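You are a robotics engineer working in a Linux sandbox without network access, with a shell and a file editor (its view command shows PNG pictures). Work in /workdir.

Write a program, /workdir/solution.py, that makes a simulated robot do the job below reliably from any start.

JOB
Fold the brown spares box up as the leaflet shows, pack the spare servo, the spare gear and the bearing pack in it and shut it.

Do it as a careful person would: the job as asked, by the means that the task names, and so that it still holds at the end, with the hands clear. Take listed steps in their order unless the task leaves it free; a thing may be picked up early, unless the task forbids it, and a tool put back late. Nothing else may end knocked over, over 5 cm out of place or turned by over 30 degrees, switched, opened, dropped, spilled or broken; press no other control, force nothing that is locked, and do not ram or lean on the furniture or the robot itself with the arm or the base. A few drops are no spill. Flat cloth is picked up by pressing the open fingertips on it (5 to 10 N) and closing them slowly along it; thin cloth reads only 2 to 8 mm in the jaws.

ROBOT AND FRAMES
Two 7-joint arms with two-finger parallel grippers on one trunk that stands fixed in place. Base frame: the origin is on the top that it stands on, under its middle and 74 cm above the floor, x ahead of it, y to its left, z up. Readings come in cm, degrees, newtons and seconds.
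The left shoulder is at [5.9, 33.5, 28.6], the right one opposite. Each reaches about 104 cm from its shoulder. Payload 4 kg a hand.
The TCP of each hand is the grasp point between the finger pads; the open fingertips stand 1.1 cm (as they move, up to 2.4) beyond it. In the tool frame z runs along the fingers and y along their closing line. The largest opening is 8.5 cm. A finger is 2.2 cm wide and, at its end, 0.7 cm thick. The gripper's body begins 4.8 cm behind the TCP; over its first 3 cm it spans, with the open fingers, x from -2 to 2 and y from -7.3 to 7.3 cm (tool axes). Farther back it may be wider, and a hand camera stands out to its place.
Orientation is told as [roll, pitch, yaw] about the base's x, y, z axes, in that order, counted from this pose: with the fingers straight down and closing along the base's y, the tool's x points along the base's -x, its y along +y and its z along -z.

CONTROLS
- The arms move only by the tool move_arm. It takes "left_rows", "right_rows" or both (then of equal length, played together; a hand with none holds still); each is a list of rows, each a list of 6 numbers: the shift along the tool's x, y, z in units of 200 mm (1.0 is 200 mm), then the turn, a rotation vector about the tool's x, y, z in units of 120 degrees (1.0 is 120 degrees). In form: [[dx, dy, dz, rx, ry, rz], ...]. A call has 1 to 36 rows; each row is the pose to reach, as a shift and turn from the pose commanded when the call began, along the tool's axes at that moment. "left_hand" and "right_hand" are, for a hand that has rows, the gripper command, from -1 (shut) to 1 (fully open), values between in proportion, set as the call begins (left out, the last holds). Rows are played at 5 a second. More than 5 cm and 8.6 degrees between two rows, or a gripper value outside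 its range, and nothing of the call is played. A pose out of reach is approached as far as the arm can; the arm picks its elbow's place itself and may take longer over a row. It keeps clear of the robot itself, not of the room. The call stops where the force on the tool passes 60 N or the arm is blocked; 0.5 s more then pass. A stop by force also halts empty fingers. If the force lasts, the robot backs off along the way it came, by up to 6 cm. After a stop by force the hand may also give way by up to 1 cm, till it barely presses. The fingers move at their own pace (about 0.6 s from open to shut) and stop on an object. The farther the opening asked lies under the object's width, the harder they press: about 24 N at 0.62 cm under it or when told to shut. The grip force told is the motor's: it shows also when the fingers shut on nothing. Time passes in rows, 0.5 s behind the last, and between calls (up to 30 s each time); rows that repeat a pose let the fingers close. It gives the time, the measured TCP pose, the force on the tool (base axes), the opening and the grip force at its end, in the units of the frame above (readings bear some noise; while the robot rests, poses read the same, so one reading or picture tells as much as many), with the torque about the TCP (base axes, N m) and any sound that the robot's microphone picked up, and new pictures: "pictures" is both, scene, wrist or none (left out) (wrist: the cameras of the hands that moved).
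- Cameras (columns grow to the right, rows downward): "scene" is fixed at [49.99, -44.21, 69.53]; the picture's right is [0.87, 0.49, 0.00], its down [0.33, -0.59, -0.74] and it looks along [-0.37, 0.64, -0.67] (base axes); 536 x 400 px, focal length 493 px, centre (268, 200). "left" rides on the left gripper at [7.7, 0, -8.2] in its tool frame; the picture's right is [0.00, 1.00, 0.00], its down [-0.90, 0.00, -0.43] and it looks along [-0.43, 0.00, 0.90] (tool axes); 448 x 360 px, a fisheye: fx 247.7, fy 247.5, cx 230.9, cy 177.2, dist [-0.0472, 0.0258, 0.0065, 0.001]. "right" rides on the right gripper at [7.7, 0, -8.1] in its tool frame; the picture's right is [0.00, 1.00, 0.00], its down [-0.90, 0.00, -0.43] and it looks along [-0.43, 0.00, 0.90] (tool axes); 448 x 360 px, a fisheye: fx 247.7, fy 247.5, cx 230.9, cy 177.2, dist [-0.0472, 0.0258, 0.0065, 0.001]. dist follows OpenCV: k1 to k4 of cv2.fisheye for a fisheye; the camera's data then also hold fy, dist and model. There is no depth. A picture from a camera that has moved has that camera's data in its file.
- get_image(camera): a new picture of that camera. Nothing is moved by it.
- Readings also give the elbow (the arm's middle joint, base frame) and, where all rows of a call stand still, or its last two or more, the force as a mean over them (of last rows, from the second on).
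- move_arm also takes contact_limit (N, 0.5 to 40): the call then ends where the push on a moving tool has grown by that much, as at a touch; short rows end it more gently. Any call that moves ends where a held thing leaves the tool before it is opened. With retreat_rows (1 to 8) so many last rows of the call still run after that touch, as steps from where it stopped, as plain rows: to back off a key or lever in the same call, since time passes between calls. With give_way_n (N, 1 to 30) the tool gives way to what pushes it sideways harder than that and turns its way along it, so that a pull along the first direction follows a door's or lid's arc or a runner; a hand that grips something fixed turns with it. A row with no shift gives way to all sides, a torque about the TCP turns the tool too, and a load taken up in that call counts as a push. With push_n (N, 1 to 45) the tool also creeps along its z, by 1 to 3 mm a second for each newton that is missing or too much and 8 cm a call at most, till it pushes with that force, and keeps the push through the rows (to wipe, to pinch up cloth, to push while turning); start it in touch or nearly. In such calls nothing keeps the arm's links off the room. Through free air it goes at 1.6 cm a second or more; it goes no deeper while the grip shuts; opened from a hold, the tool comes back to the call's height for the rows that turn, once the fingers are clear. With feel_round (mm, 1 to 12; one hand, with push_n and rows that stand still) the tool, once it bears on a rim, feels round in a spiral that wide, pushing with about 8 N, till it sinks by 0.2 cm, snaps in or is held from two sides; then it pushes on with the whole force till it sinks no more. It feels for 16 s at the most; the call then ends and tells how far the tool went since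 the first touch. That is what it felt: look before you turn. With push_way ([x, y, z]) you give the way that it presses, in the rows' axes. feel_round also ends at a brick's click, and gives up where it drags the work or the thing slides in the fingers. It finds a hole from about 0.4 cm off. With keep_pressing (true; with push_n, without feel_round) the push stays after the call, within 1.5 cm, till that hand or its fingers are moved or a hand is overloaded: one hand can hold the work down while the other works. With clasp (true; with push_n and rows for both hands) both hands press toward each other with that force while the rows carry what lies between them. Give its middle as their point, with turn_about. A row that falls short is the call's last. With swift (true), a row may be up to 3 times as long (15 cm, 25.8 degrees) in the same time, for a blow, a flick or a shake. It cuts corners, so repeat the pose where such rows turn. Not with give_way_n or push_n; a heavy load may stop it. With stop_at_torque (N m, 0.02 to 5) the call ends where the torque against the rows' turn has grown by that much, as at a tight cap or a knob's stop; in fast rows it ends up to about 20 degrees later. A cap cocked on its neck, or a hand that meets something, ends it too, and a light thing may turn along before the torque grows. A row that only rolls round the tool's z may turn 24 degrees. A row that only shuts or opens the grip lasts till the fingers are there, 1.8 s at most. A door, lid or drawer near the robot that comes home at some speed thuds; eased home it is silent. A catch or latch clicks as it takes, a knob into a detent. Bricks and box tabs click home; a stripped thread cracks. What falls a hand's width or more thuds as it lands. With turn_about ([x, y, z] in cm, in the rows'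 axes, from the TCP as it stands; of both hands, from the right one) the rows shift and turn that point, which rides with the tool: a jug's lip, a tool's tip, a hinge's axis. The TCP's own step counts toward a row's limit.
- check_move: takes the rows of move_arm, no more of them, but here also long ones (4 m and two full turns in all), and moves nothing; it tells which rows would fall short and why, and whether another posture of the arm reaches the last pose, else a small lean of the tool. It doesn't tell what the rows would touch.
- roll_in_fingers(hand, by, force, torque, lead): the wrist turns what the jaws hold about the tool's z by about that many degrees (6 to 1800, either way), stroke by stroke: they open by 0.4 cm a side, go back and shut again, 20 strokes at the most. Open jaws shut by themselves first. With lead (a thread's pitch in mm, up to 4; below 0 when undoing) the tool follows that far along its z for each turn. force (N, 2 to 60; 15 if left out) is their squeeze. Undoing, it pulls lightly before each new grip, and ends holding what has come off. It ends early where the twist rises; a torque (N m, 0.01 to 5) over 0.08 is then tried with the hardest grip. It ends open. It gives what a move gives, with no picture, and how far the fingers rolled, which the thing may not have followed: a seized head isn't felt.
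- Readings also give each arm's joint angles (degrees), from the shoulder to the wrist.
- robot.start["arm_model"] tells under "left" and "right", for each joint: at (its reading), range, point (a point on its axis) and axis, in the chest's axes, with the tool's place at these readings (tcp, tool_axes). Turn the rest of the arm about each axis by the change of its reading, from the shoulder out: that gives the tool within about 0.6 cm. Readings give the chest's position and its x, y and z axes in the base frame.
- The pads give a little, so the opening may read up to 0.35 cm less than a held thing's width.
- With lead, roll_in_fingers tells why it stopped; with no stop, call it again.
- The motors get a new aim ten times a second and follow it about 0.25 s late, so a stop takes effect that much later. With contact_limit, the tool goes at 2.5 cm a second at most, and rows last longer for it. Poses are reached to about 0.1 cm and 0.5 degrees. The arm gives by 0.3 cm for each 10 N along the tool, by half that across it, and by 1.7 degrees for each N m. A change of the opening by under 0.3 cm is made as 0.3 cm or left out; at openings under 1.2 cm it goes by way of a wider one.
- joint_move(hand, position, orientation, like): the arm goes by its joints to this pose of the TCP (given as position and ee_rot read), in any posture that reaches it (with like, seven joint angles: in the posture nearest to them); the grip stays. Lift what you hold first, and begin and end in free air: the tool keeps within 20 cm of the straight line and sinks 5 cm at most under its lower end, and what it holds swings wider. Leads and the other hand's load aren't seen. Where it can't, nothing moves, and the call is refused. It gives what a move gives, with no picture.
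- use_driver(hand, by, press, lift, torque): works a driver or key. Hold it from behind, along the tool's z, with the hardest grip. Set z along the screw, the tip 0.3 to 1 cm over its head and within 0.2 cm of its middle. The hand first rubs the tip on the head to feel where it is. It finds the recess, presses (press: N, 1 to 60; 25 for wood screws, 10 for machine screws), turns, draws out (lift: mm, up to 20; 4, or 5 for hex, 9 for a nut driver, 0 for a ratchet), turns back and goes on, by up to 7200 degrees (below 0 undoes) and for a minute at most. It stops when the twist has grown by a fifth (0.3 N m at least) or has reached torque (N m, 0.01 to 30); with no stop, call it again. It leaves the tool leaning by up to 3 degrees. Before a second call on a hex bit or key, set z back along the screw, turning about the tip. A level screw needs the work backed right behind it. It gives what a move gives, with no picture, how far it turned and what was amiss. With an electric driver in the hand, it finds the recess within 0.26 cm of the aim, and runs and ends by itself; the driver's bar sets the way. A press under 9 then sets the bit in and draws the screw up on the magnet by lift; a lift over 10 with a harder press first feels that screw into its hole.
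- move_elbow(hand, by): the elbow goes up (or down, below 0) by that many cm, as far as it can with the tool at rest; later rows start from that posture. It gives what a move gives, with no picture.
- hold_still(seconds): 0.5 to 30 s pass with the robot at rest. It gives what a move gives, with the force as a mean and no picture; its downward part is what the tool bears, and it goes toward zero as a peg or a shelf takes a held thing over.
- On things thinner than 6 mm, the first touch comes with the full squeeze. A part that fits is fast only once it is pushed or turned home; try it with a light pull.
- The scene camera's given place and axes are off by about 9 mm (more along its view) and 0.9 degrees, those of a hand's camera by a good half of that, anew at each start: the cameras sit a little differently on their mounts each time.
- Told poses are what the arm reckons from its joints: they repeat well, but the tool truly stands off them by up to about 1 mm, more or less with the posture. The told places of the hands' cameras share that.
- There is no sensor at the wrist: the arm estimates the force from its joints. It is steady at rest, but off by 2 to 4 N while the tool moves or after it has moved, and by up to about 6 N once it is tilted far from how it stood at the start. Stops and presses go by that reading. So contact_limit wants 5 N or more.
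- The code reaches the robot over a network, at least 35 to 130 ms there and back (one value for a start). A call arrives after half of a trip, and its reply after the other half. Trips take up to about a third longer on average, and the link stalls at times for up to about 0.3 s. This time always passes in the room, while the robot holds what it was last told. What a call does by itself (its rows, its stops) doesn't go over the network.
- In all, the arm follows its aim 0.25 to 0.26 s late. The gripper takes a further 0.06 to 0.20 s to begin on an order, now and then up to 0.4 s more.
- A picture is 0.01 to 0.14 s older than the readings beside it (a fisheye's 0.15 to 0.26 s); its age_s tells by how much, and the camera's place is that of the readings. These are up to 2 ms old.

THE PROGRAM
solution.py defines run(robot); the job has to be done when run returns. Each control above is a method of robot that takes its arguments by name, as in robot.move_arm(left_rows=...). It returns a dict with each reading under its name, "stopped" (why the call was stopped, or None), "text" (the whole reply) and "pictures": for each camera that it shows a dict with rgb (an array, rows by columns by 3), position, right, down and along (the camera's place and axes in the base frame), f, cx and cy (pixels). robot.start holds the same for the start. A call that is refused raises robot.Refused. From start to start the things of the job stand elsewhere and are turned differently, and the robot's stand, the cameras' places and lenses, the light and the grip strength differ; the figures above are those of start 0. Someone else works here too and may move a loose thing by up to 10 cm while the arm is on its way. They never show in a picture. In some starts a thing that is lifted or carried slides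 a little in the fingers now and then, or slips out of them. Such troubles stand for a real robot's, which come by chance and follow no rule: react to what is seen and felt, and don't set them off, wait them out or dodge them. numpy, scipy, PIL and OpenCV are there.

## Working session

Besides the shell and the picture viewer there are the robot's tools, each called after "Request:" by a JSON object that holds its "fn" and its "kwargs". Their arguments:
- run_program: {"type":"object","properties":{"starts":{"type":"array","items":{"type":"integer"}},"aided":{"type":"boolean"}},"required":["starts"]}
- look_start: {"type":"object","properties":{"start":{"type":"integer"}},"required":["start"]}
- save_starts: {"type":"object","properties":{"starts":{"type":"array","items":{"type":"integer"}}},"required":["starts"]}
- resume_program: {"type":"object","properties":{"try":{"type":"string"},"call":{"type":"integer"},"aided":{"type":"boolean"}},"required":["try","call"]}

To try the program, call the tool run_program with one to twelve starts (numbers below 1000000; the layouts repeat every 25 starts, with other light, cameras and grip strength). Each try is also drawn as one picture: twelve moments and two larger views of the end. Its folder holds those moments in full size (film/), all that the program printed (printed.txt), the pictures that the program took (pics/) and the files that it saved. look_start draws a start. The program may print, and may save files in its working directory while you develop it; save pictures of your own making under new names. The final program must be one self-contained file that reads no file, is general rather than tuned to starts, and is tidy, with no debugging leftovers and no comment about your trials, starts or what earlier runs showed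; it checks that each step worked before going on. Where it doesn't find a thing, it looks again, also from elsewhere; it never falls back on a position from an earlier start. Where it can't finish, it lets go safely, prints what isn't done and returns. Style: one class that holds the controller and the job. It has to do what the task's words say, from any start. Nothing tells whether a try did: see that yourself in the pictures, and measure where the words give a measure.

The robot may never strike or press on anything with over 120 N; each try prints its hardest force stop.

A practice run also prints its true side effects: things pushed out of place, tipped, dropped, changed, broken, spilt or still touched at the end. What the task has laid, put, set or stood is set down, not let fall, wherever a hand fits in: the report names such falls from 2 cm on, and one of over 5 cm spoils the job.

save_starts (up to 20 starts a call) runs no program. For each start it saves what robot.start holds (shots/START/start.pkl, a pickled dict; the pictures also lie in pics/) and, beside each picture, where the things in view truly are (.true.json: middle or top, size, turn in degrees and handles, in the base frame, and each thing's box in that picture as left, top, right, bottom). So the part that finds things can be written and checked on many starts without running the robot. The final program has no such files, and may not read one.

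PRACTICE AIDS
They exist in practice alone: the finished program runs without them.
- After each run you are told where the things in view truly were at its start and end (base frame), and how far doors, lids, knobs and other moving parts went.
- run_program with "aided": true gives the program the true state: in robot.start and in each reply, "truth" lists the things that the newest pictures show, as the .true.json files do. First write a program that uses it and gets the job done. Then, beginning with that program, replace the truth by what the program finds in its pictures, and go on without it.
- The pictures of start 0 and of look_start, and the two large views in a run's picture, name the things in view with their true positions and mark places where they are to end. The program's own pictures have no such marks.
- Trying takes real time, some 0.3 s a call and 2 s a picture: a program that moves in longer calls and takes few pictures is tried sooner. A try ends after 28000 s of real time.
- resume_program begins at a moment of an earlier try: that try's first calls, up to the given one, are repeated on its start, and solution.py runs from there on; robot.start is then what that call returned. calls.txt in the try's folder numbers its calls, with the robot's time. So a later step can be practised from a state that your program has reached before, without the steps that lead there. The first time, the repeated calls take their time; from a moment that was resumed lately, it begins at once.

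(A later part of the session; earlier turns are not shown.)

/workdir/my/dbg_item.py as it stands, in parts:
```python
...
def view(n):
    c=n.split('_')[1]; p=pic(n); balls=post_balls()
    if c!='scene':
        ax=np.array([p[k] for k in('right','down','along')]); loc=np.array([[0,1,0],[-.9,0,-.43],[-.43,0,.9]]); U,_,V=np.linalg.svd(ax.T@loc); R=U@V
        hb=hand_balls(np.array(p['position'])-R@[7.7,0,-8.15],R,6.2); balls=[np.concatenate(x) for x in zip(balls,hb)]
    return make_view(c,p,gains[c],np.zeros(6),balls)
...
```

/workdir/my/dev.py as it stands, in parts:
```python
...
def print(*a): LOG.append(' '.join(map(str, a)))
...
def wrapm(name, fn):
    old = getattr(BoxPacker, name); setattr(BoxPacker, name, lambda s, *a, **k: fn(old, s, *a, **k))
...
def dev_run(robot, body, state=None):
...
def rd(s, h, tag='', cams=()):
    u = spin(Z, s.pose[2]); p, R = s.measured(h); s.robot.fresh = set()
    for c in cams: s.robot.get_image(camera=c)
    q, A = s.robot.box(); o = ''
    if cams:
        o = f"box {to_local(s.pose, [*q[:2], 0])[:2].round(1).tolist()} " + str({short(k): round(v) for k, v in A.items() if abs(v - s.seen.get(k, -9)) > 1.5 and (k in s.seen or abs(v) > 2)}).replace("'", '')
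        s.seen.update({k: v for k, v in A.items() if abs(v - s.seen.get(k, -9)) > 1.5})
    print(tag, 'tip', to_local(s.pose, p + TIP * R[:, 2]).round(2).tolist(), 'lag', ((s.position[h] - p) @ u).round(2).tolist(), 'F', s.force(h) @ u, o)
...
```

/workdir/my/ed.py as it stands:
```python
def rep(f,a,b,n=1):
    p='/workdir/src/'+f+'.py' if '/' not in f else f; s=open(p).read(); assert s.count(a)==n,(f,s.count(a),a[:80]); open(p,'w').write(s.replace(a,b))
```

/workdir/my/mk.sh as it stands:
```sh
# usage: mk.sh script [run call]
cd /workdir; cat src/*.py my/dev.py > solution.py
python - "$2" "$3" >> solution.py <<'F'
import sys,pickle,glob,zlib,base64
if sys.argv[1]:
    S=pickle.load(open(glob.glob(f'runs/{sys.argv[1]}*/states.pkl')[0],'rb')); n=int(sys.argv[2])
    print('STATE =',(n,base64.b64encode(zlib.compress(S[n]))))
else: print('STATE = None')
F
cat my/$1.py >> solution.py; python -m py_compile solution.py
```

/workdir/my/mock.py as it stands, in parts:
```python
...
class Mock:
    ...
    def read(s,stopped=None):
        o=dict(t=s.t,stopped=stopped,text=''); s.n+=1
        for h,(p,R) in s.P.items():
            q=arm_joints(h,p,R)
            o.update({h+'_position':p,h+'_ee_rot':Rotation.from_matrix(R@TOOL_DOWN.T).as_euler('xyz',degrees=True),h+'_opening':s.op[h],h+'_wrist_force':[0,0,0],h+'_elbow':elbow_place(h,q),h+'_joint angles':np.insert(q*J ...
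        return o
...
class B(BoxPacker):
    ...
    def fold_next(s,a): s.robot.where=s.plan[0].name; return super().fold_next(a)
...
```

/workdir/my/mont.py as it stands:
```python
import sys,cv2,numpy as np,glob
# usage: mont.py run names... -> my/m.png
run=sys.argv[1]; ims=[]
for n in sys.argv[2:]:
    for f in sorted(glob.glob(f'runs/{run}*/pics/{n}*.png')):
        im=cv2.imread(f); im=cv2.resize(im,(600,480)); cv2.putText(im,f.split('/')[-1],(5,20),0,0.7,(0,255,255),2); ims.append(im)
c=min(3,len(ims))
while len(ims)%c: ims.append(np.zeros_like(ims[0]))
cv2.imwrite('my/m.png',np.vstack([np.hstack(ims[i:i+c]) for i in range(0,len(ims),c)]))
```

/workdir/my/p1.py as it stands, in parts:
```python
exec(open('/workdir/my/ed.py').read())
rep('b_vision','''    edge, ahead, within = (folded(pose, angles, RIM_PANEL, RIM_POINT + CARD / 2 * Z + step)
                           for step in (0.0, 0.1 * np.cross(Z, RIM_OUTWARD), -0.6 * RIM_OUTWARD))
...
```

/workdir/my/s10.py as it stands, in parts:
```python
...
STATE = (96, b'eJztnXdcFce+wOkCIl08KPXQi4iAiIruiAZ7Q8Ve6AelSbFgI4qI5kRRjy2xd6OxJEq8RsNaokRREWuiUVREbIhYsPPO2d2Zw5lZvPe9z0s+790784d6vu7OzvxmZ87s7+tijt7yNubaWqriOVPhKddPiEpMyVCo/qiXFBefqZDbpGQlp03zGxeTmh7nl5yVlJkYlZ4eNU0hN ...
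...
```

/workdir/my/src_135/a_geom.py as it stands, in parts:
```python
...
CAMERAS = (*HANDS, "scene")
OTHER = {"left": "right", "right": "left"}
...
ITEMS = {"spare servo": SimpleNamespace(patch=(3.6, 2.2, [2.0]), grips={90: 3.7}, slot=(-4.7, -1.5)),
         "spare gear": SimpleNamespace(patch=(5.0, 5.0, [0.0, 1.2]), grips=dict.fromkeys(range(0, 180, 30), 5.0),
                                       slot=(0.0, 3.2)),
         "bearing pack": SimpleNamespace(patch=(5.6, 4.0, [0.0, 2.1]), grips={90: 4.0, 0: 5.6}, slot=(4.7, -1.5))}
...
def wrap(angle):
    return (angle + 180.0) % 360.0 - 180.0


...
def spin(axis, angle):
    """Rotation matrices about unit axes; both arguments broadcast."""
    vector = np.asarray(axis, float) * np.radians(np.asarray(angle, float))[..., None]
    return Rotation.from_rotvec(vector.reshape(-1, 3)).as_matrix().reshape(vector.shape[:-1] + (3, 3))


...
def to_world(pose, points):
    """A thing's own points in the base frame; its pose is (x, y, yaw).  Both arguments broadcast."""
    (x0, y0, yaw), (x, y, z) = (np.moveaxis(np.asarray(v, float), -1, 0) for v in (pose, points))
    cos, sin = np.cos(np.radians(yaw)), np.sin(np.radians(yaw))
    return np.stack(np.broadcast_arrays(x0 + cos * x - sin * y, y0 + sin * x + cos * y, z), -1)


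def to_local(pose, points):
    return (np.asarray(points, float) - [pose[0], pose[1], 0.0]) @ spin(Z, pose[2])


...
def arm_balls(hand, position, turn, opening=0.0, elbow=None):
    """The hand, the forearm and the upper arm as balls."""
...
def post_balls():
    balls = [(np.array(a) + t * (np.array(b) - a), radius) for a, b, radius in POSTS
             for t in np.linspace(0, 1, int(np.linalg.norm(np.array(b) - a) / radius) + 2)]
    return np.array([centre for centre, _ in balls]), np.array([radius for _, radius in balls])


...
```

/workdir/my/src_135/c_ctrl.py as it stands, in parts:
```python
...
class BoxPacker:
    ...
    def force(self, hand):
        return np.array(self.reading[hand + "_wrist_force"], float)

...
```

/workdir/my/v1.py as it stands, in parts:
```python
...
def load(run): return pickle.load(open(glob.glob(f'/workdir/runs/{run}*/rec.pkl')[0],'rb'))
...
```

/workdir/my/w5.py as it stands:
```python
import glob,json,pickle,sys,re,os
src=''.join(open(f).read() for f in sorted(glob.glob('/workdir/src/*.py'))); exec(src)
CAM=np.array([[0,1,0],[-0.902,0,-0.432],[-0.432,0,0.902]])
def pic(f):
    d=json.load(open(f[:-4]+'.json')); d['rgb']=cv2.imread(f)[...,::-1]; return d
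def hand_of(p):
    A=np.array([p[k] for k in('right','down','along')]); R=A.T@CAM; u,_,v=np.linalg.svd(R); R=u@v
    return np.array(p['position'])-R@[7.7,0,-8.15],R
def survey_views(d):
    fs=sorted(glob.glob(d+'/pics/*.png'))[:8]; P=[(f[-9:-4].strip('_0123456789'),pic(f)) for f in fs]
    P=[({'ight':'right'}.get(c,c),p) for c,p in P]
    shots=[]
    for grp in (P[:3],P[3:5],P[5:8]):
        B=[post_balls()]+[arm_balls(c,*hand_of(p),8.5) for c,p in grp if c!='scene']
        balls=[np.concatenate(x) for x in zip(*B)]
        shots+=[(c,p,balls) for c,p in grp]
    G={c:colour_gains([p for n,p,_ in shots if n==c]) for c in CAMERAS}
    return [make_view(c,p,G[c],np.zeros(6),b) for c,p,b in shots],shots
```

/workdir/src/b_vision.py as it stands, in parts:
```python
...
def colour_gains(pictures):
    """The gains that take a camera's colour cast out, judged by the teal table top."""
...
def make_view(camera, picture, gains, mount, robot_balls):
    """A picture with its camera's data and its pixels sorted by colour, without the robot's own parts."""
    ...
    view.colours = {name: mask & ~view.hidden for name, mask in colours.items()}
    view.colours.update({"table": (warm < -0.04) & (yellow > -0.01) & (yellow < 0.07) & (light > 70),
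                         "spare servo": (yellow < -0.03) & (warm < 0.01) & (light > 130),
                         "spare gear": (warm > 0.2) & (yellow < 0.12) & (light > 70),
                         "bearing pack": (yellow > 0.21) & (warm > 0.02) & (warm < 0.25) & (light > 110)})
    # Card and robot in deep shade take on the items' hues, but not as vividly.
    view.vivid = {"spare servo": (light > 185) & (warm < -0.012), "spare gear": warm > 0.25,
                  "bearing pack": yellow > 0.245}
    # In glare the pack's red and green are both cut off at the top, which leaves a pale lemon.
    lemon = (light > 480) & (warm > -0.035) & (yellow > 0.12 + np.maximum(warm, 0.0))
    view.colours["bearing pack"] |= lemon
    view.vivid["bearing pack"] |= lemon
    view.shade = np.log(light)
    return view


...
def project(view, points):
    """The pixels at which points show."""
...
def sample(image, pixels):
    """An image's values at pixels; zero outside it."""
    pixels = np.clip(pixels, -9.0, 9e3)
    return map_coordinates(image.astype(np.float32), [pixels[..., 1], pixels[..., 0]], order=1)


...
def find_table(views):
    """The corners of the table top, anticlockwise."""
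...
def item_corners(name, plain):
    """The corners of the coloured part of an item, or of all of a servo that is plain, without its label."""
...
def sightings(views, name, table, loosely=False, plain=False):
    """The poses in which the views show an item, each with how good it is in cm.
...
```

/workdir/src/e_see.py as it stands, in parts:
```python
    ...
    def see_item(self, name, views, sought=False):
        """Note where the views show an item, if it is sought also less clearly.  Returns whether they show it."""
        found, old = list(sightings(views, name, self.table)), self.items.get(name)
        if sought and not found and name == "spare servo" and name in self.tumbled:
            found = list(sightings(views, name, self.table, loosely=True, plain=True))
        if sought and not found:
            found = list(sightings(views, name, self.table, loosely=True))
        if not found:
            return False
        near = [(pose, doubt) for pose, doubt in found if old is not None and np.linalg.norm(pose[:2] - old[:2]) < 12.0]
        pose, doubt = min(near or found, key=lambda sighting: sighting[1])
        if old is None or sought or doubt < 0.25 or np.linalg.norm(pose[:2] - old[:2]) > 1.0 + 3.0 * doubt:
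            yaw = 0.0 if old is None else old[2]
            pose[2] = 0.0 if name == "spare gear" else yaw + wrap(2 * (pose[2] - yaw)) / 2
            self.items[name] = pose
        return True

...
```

View /workdir/my/m.png

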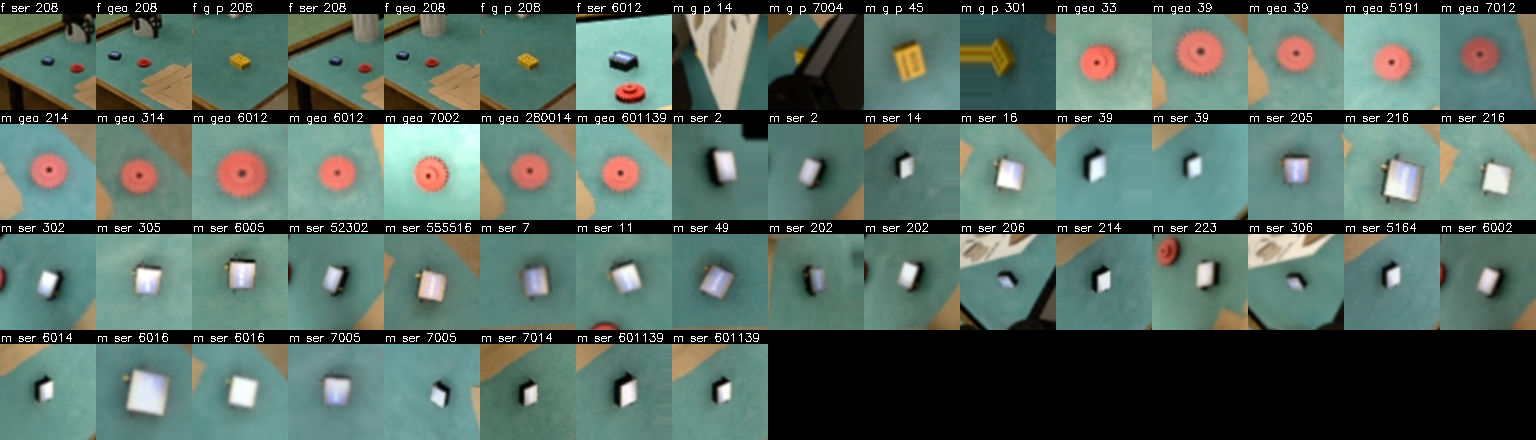

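```bash
cd /workdir && python - <<'F'
exec(open('/workdir/my/ed.py').read())
rep('b_vision','''    # In glare the pack's red and green are both cut off at the top, which leaves a pale lemon.
    lemon = (light > 480) & (warm > -0.035) & (yellow > 0.12 + np.maximum(warm, 0.0))
    view.colours["bearing pack"] |= lemon
    view.vivid["bearing pack"] |= lemon
''','''    # Glare washes the gear out to pink and the pack to lemon.
    washed = {"spare gear": (light > 300) & (warm > 0.14 + np.maximum(yellow, 0.0)),
              "bearing pack": (light > 480) & (warm > -0.035) & (yellow > 0.12 + np.maximum(warm, 0.0))}
    for name, mask in washed.items():
        view.colours[name] |= mask
        view.vivid[name] |= mask
''')
rep('e_see','''        if sought and not found:
            found = list(sightings(views, name, self.table, loosely=True))
''','''        if sought and not found:
            found = list(sightings(views, name, self.table, loosely=True))
            if old is not None and name not in self.tumbled:    # glare may hide a part: such a sighting only shows a move
                found = [(pose, doubt) for pose, doubt in found if np.linalg.norm(pose[:2] - old[:2]) > 4.0]
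''')
F
cat > my/s25.py <<'F'
exec(open('/workdir/my/s20.py').read().split("if __name__")[0])
import random
OLD={}; exec(''.join(open(f).read() for f in sorted(glob.glob('/workdir/my/src_135/*.py'))),OLD)
part=int(sys.argv[1]); out=[]; random.seed(part); cnt={}
ds=[d for d in sorted(glob.glob('runs/*_start*')) if d[5:8] in('110','116','119','126','132','135','136')][part::2]
for d in ds:
    views,shots=survey_views(d); table=find_table(views); G={c:colour_gains([p for n,p,_ in shots if n==c]) for c in CAMERAS}
    fs=sorted(glob.glob(d+'/pics/*.png')); fs=[f for f in fs if 'scene' not in f]
    for f in random.sample(fs,min(len(fs),45)):
        c='left' if 'left' in f else 'right'; p=pic(f); B=[np.concatenate(x) for x in zip(post_balls(),arm_balls(c,*hand_of(p),5.0))]
        v=make_view(c,p,G[c],np.zeros(6),B); w=OLD['make_view'](c,p,G[c],np.zeros(6),B)
        for name in ('spare gear','bearing pack'):
            if (v.vivid[name]!=w.vivid[name]).sum()<5: continue
            for lo in (False,True):
                new=list(sightings([v],name,table,lo)); old=list(sightings([w],name,table,lo))
                for tag,A,Bb in (('new',new,old),('lost',old,new)):
                    for q,_ in A:
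                        dist=min([np.linalg.norm(q[:2]-r[:2]) for r,_ in Bb],default=9)
                        cnt[name,lo,tag,dist>0.5]=cnt.get((name,lo,tag,dist>0.5),0)+1
                        if dist>0.5:
                            im=p['rgb'][...,::-1].copy(); C=project(v,to_world(q,item_corners(name,False)))
                            cv2.polylines(im,[cv2.convexHull(C.astype(np.int32))],True,(255,0,0)); u=C.mean(0); s=int(max(np.ptp(C,axis=0))*1.8)+8
                            out.append((tag,lo,name,cv2.resize(cv2.getRectSubPix(im,(s,s),tuple(map(float,u))),(96,96))))
print(sorted(cnt.items())); pickle.dump(out,open(f'my/it{part}.pkl','wb'))
F
(OMP_NUM_THREADS=1 python my/s25.py 0 &  OMP_NUM_THREADS=1 python my/s25.py 1; wait) | sed 's/np\.//g'; python - <<'F'
import pickle,cv2,numpy as np,collections
o=sorted(pickle.load(open('/workdir/my/it0.pkl','rb'))+pickle.load(open('/workdir/my/it1.pkl','rb')),key=lambda t:t[:3]); ims=[]; print(len(o))
for i in np.unique(np.linspace(0,len(o)-1,128).astype(int)):
    a,lo,n,cr=o[i]; im=np.zeros((110,96,3),np.uint8); im[14:]=cr; cv2.putText(im,f'{a} {"loose" if lo else ""}',(0,11),0,0.38,(255,255,255),1); ims.append(im)
while len(ims)%16: ims.append(ims[0]*0)
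cv2.imwrite('/workdir/my/m.png',np.vstack([np.hstack(ims[i:i+16]) for i in range(0,len(ims),16)]))
F
```

```text
[(('bearing pack', False, 'lost', False_), 68), (('bearing pack', False, 'lost', True), 3), (('bearing pack', False, 'new', False_), 68), (('bearing pack', False, 'new', True), 17), (('bearing pack', True, 'lost', False_), 82), (('bearing pack', True, 'lost', True), 12), (('bearing pack', True, 'new', False_), 82), (('bearing pack', True, 'new', True), 26), (('spare gear', False, 'lost', False_), 139), (('spare gear', False, 'lost', True), 1), (('spare gear', False, 'new', False_), 139), (('spare gear', False, 'new', True), 3), (('spare gear', True, 'lost', False_), 149), (('spare gear', True, 'lost', True), 1), (('spare gear', True, 'new', False_), 149), (('spare gear', True, 'new', True), 3)]
[(('bearing pack', False, 'lost', False_), 80), (('bearing pack', False, 'lost', True), 5), (('bearing pack', False, 'new', False_), 80), (('bearing pack', False, 'new', True), 19), (('bearing pack', True, 'lost', False_), 92), (('bearing pack', True, 'lost', True_), 8), (('bearing pack', True, 'new', False_), 92), (('bearing pack', True, 'new', True), 22), (('spare gear', False, 'lost', False_), 156), (('spare gear', False, 'lost', True), 1), (('spare gear', False, 'new', False_), 156), (('spare gear', False, 'new', True), 10), (('spare gear', True, 'lost', False_), 170), (('spare gear', True, 'lost', True), 1), (('spare gear', True, 'new', False_), 170), (('spare gear', True, 'new', True), 10)]
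142
```

View /workdir/my/m.png

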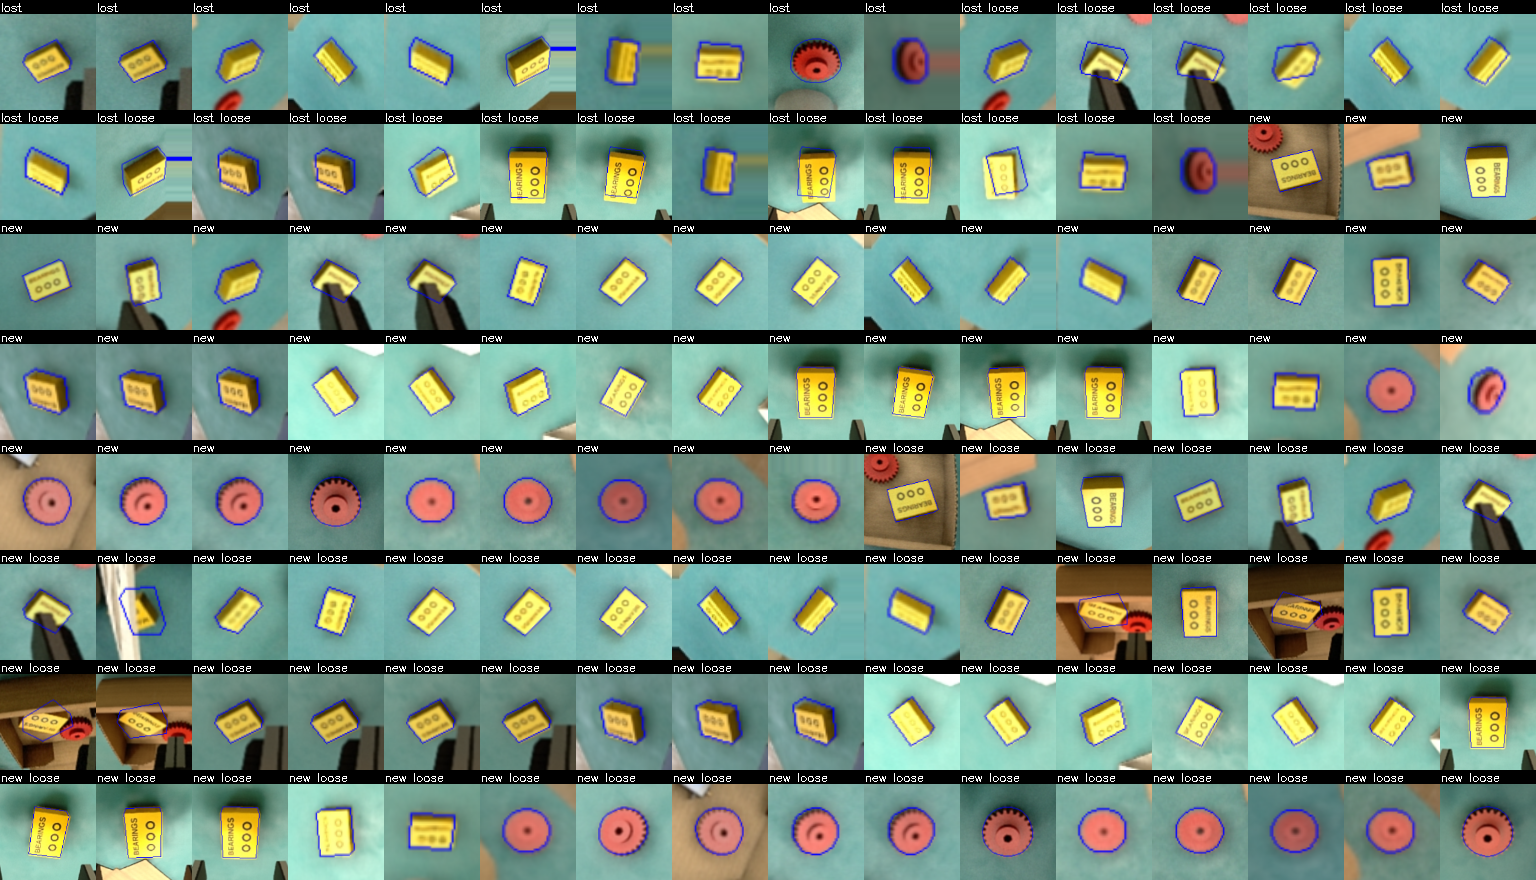

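```bash
cd /workdir && sed -n 876,910p runs/136_start7002/calls.txt | awk '{printf "%s:%s:%s ", $1, $2, substr($4,1,6)}'; ls runs/136_start7002/pics/*.png | tail -42 | xargs -n1 basename | tr '\n' ' '
```

```text
876:1498.2:move_a 877:1500.5:joint_ 878:1501.4:move_e 879:1502.9:move_a 880:1503.7:move_e 881:1507.9:move_a 882:1508.7:move_a 883:1509.7:hold_s 884:1509.8:get_im 885:1509.8:get_im 886:1509.9:get_im 887:1511.4:move_a 888:1514.1:move_a 889:1516.2:move_a 890:1523.2:move_a 891:1524.8:move_a 892:1525.5:move_a 893:1526.8:move_a 894:1528.0:move_a 895:1530.7:move_a 896:1533.1:move_a 897:1537.7:move_a 898:1540.0:move_a 899:1542.8:move_a 900:1546.1:move_a 901:1548.7:move_a 902:1550.6:move_a 903:1551.8:move_a 904:1552.9:move_a 905:1554.0:hold_s 906:1554.0:get_im 907:1554.1:get_im 908:1554.2:get_im 909:1561.1:move_a 910:1562.4:move_e 797_right.png 798_scene.png 805_left.png 809_left.png 811_scene.png 821_left.png 822_right.png 823_scene.png 827_left.png 828_right.png 829_scene.png 837_left.png 838_right.png 839_scene.png 848_left.png 864_left.png 865_right.png 866_scene.png 873_left.png 890_left.png 891_right.png 892_scene.png 898_left.png 912_left.png 913_right.png 914_scene.png 923_left.png 924_right.png 925_scene.png 945_left.png 946_right.png 947_scene.png 952_right.png 957_right.png 959_scene.png 969_left.png 970_right.png 971_scene.png 990_left.png 991_right.png 992_scene.png 997_right.png 
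```

```bash
cd /workdir && python my/mont.py 136_start7002 923 924 925 945 946 947 952 957 959
```

```text
(no output)
```

View /workdir/my/m.png

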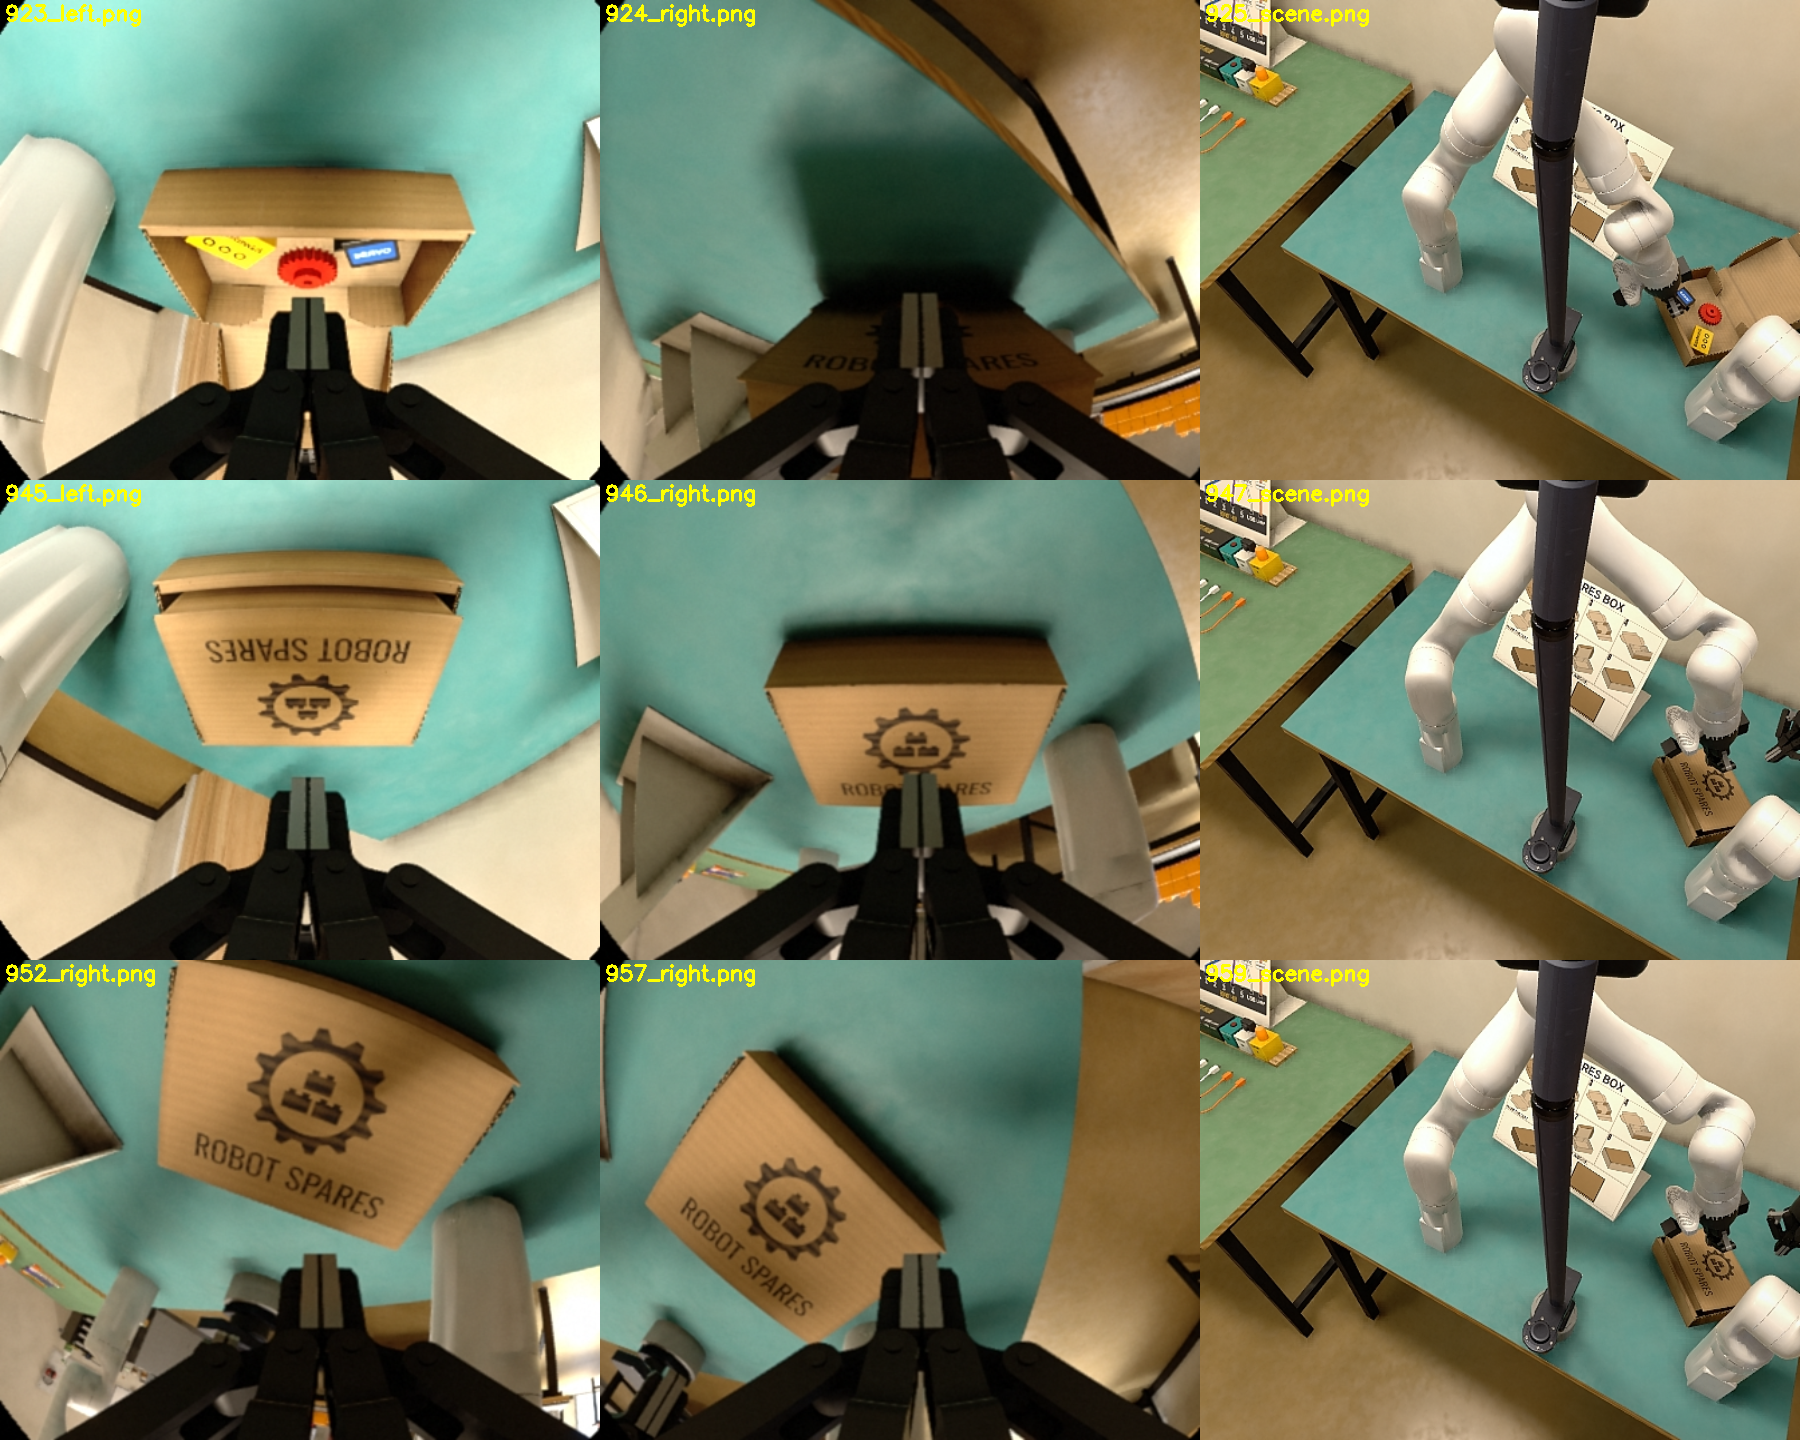

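```bash
cd /workdir && cat > my/t_lid.py <<'F'
def _follow(old, s, hand, places, turns=None, step=4.0, **o):
    if o.get('contact_limit') == 20.0 and getattr(s, 'inlid', 0):
        rd(s, hand, 'before press', ('scene', 'left', 'right'))
        a = s.position[hand]
        for t in np.linspace(0, 1, 13)[1:]:
            r = old(s, hand, [a + (places[-1] - a) * t], turns[-1:], step=0.2); rd(s, hand, f'press {t:.2f}', ('scene', 'left')); print('      rear', s.force(OTHER[hand]) @ spin(Z, s.pose[2]))
            if s.force(hand)[2] > 40: break
        return None
    r = old(s, hand, places, turns, step=step, **o)
    if getattr(s, 'inlid', 0) and o.get('contact_limit') == 18.0: rd(s, hand, f'tuck {r}', ('scene', 'left'))
    return r
wrapm('follow', _follow)
def _shut(old, s, *a):
    s.inlid = 1; r = old(s, *a); s.inlid = 0
    for n in ITEMS:
        t = s.robot.T[n]; print(n, to_local(s.pose, t['centre']), wrap(t['yaw'] - s.pose[2]))
    return r
wrapm('shut_lid', _shut)
def body(b): b.fold_next(0)
def run(robot): dev_run(robot, body, STATE)
F
sh my/mk.sh t_lid 136_start7002 875
```

```text
(no output)
```

Request:
{"fn": "resume_program", "kwargs": {"try": "136_start7002", "call": 875, "aided": true}}

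```text
start 7002: the program ran to its end; ended at 1586 s after 74 calls; force stops 0; side effects: none; picture: runs/137_start7002/film.png
truly, at the start (base frame, cm): brown spares box middle [16.3, 16.0, 0.2], turned 176.0 degrees; spare servo middle [15.5, 42.8, 1.0], turned -163.0 degrees; brown spares box inside top [16.2, 15.9, 0.3], turned 176.0 degrees; spare gear middle [7.9, 56.5, 1.0], turned -140.0 degrees; bearing pack middle [16.5, -24.0, 1.1], turned -45.0 degrees; box leaflet middle [43.7, 15.2, 13.3], turned -103.0 degrees; brown spares box left back ear middle [27.6, 5.3, 0.2], turned to 0.0 degrees (shut 90.0, open 0.0); brown spares box left lid wing middle [26.0, -4.6, 0.2], turned to 0.0 degrees (shut 90.0, open 0.0); brown spares box left side middle [28.3, 15.3, 0.2], turned to 0.0 degrees (shut 90.0, open 0.0); brown spares box back wall middle [15.6, 6.0, 0.2], turned to -0.0 degrees (shut 90.0, open 0.0); brown spares box lid middle [15.0, -3.5, 0.2], turned to 0.0 degrees (shut 90.0, open 0.0); brown spares box left front ear middle [28.9, 25.5, 0.2], turned to -0.0 degrees (shut 90.0, open 0.0); brown spares box lid flap middle [14.4, -12.6, 0.2], turned to 0.0 degrees (shut 90.0, open 0.0)
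truly, at the end (base frame, cm): brown spares box middle [25.3, -26.3, 0.2], turned -139.0 degrees; brown spares box inside top [25.4, -26.5, 0.3], turned -139.0 degrees; brown spares box wall top middle [20.5, -20.8, 5.0], turned to 87.9 degrees (shut 90.0, open 0.0); brown spares box back wall middle [30.4, -32.2, 2.6], turned to 87.5 degrees (shut 90.0, open 0.0); brown spares box lid middle [25.8, -26.9, 4.6], turned to 95.1 degrees (shut 90.0, open 0.0); brown spares box inner wall middle [20.7, -21.1, 2.6], turned to 91.4 degrees (shut 90.0, open 0.0); brown spares box front wall middle [20.3, -20.5, 2.6], turned to 89.4 degrees (shut 90.0, open 0.0); brown spares box lid flap middle [21.0, -21.4, 2.3], turned to 84.4 degrees (shut 90.0, open 0.0); brown spares box left side middle [32.6, -20.0, 2.6], turned to 89.8 degrees (shut 90.0, open 0.0); brown spares box right side middle [18.0, -32.7, 2.6], turned to 89.7 degrees (shut 90.0, open 0.0); box leaflet middle [43.7, 15.2, 13.3], turned -103.0 degrees
truly, parts that move: brown spares box left back ear turns from 90 (shut) to 0 (open) degrees: 0 at the start, -12.6 to 155.7 on the way, 91.7 at the end; brown spares box left lid wing turns from 90 (shut) to 0 (open) degrees: 0 at the start, 0 to 155.9 on the way, 93.3 at the end; brown spares box left side turns from 90 (shut) to 0 (open) degrees: 0 at the start, 0 to 140.6 on the way, 89.8 at the end; brown spares box back wall turns from 90 (shut) to 0 (open) degrees: -0 at the start, -0.3 to 90.5 on the way, 87.5 at the end; brown spares box lid turns from 90 (shut) to 0 (open) degrees: 0 at the start, -0.2 to 95.1 on the way, 95.1 at the end; brown spares box left front ear turns from 90 (shut) to 0 (open) degrees: -0 at the start, -12.6 to 158.9 on the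 way, 89.6 at the end; brown spares box lid flap turns from 90 (shut) to 0 (open) degrees: 0 at the start, 0 to 99.5 on the way, 84.4 at the end; brown spares box right lid wing turns from 90 (shut) to 0 (open) degrees: 0 at the start, 0 to 158.1 on the way, 93.5 at the end
FINISHED
```

```bash
cd /workdir && cat runs/137_start7002/log.txt
```

```text
== 875 lid t=1490
  posture 2 left 36 bend 39.5 True 2.3s 3
  by right x 0.0 0.9 -0.5 z -0.0 -0.5 -0.9 hold -0.0 -4.8 7.2 z 0.0 0.5 -0.9
  hold [0.2, 0.62] [-4.9 -8.9 32.9] 
tuck None tip [0.03, -7.79, 5.25] lag [-0.02, 0.08, 0.05] F [ 0.3  0.4 -0.2] box [-0.0, -0.0] {wt: 88, rs: 89, fw: 89, rbe: 89, bw: 87, ls: 90, lbe: 92, rlw: 94, lid: 82, lf: 92, llw: 93}
before press tip [0.01, -4.0, 8.06] lag [-0.02, -0.04, 0.06] F [-0.1  1.7 -0.3] box [-0.0, -0.0] {}
press 0.08 tip [0.03, -3.99, 7.9] lag [-0.03, -0.04, -0.05] F [-0.3  1.5  1.6] box [-0.0, -0.0] {}
      rear [1.2 1.2 1.3]
press 0.17 tip [0.01, -4.05, 7.55] lag [-0.02, 0.02, 0.04] F [-0.4  1.2  1.8] box [-0.0, -0.0] {iw: 91, lid: 84}
      rear [1.3 1.3 1.4]
press 0.25 tip [0.03, -4.05, 7.32] lag [-0.03, 0.02, 0.0] F [-0.1  0.8  2.1] box [-0.0, -0.0] {}
      rear [1.3 1.  1.4]
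press 0.33 tip [0.02, -4.03, 7.14] lag [-0.02, 0.0, -0.09] F [0.4 0.7 3.6] box [-0.0, -0.0] {lid: 86}
      rear [1.3 1.2 1.5]
press 0.42 tip [0.02, -4.01, 7.1] lag [-0.02, -0.02, -0.31] F [-0.9 -0.4  7.1] box [-0.0, -0.0] {}
      rear [1.2 1.1 1.5]
press 0.50 tip [0.03, -3.98, 7.1] lag [-0.04, -0.05, -0.57] F [-1.5 -1.2 10.2] box [-0.0, -0.0] {}
      rear [1.2 1.1 1.3]
press 0.58 tip [0.04, -3.92, 7.07] lag [-0.05, -0.1, -0.81] F [-2.2 -2.4 13.5] box [-0.0, -0.0] {}
      rear [1.1 1.  1.5]
press 0.67 tip [0.05, -3.92, 7.05] lag [-0.05, -0.1, -1.05] F [-2.9 -3.2 18.2] box [-0.0, -0.0] {}
      rear [1.2 1.2 1.4]
press 0.75 tip [0.05, -3.91, 7.03] lag [-0.05, -0.11, -1.3] F [-3.6 -4.3 21.5] box [-0.0, -0.0] {}
      rear [1.  1.2 1.4]
press 0.83 tip [0.06, -3.87, 6.98] lag [-0.06, -0.15, -1.52] F [-3.4 -5.9 26. ] box [-0.0, -0.0] {}
      rear [1.1 1.1 1.4]
press 0.92 tip [0.08, -3.83, 6.96] lag [-0.08, -0.18, -1.76] F [-4.  -6.9 29.1] box [-0.0, -0.2] {}
      rear [1.2 1.2 1.6]
press 1.00 tip [0.08, -3.82, 6.95] lag [-0.08, -0.18, -2.02] F [-4.3 -7.  33.4] box [-0.0, -0.2] {}
      rear [1.1 1.1 1.4]
spare servo [-4.8 -1.9  1.3] -160.8261310886328
spare gear [-0.1  3.1  1.3] 150.1738689113672
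bearing pack [ 5.5 -2.7  1.3] 138.1738689113672
  look 74 [  25.3  -26.3 -139. ] err [-0.02, 0.05, -0.3]  {'bw': (89, 88), 'lid': (90, 95)}
FINISHED
t=1586 calls=74 real=69
```

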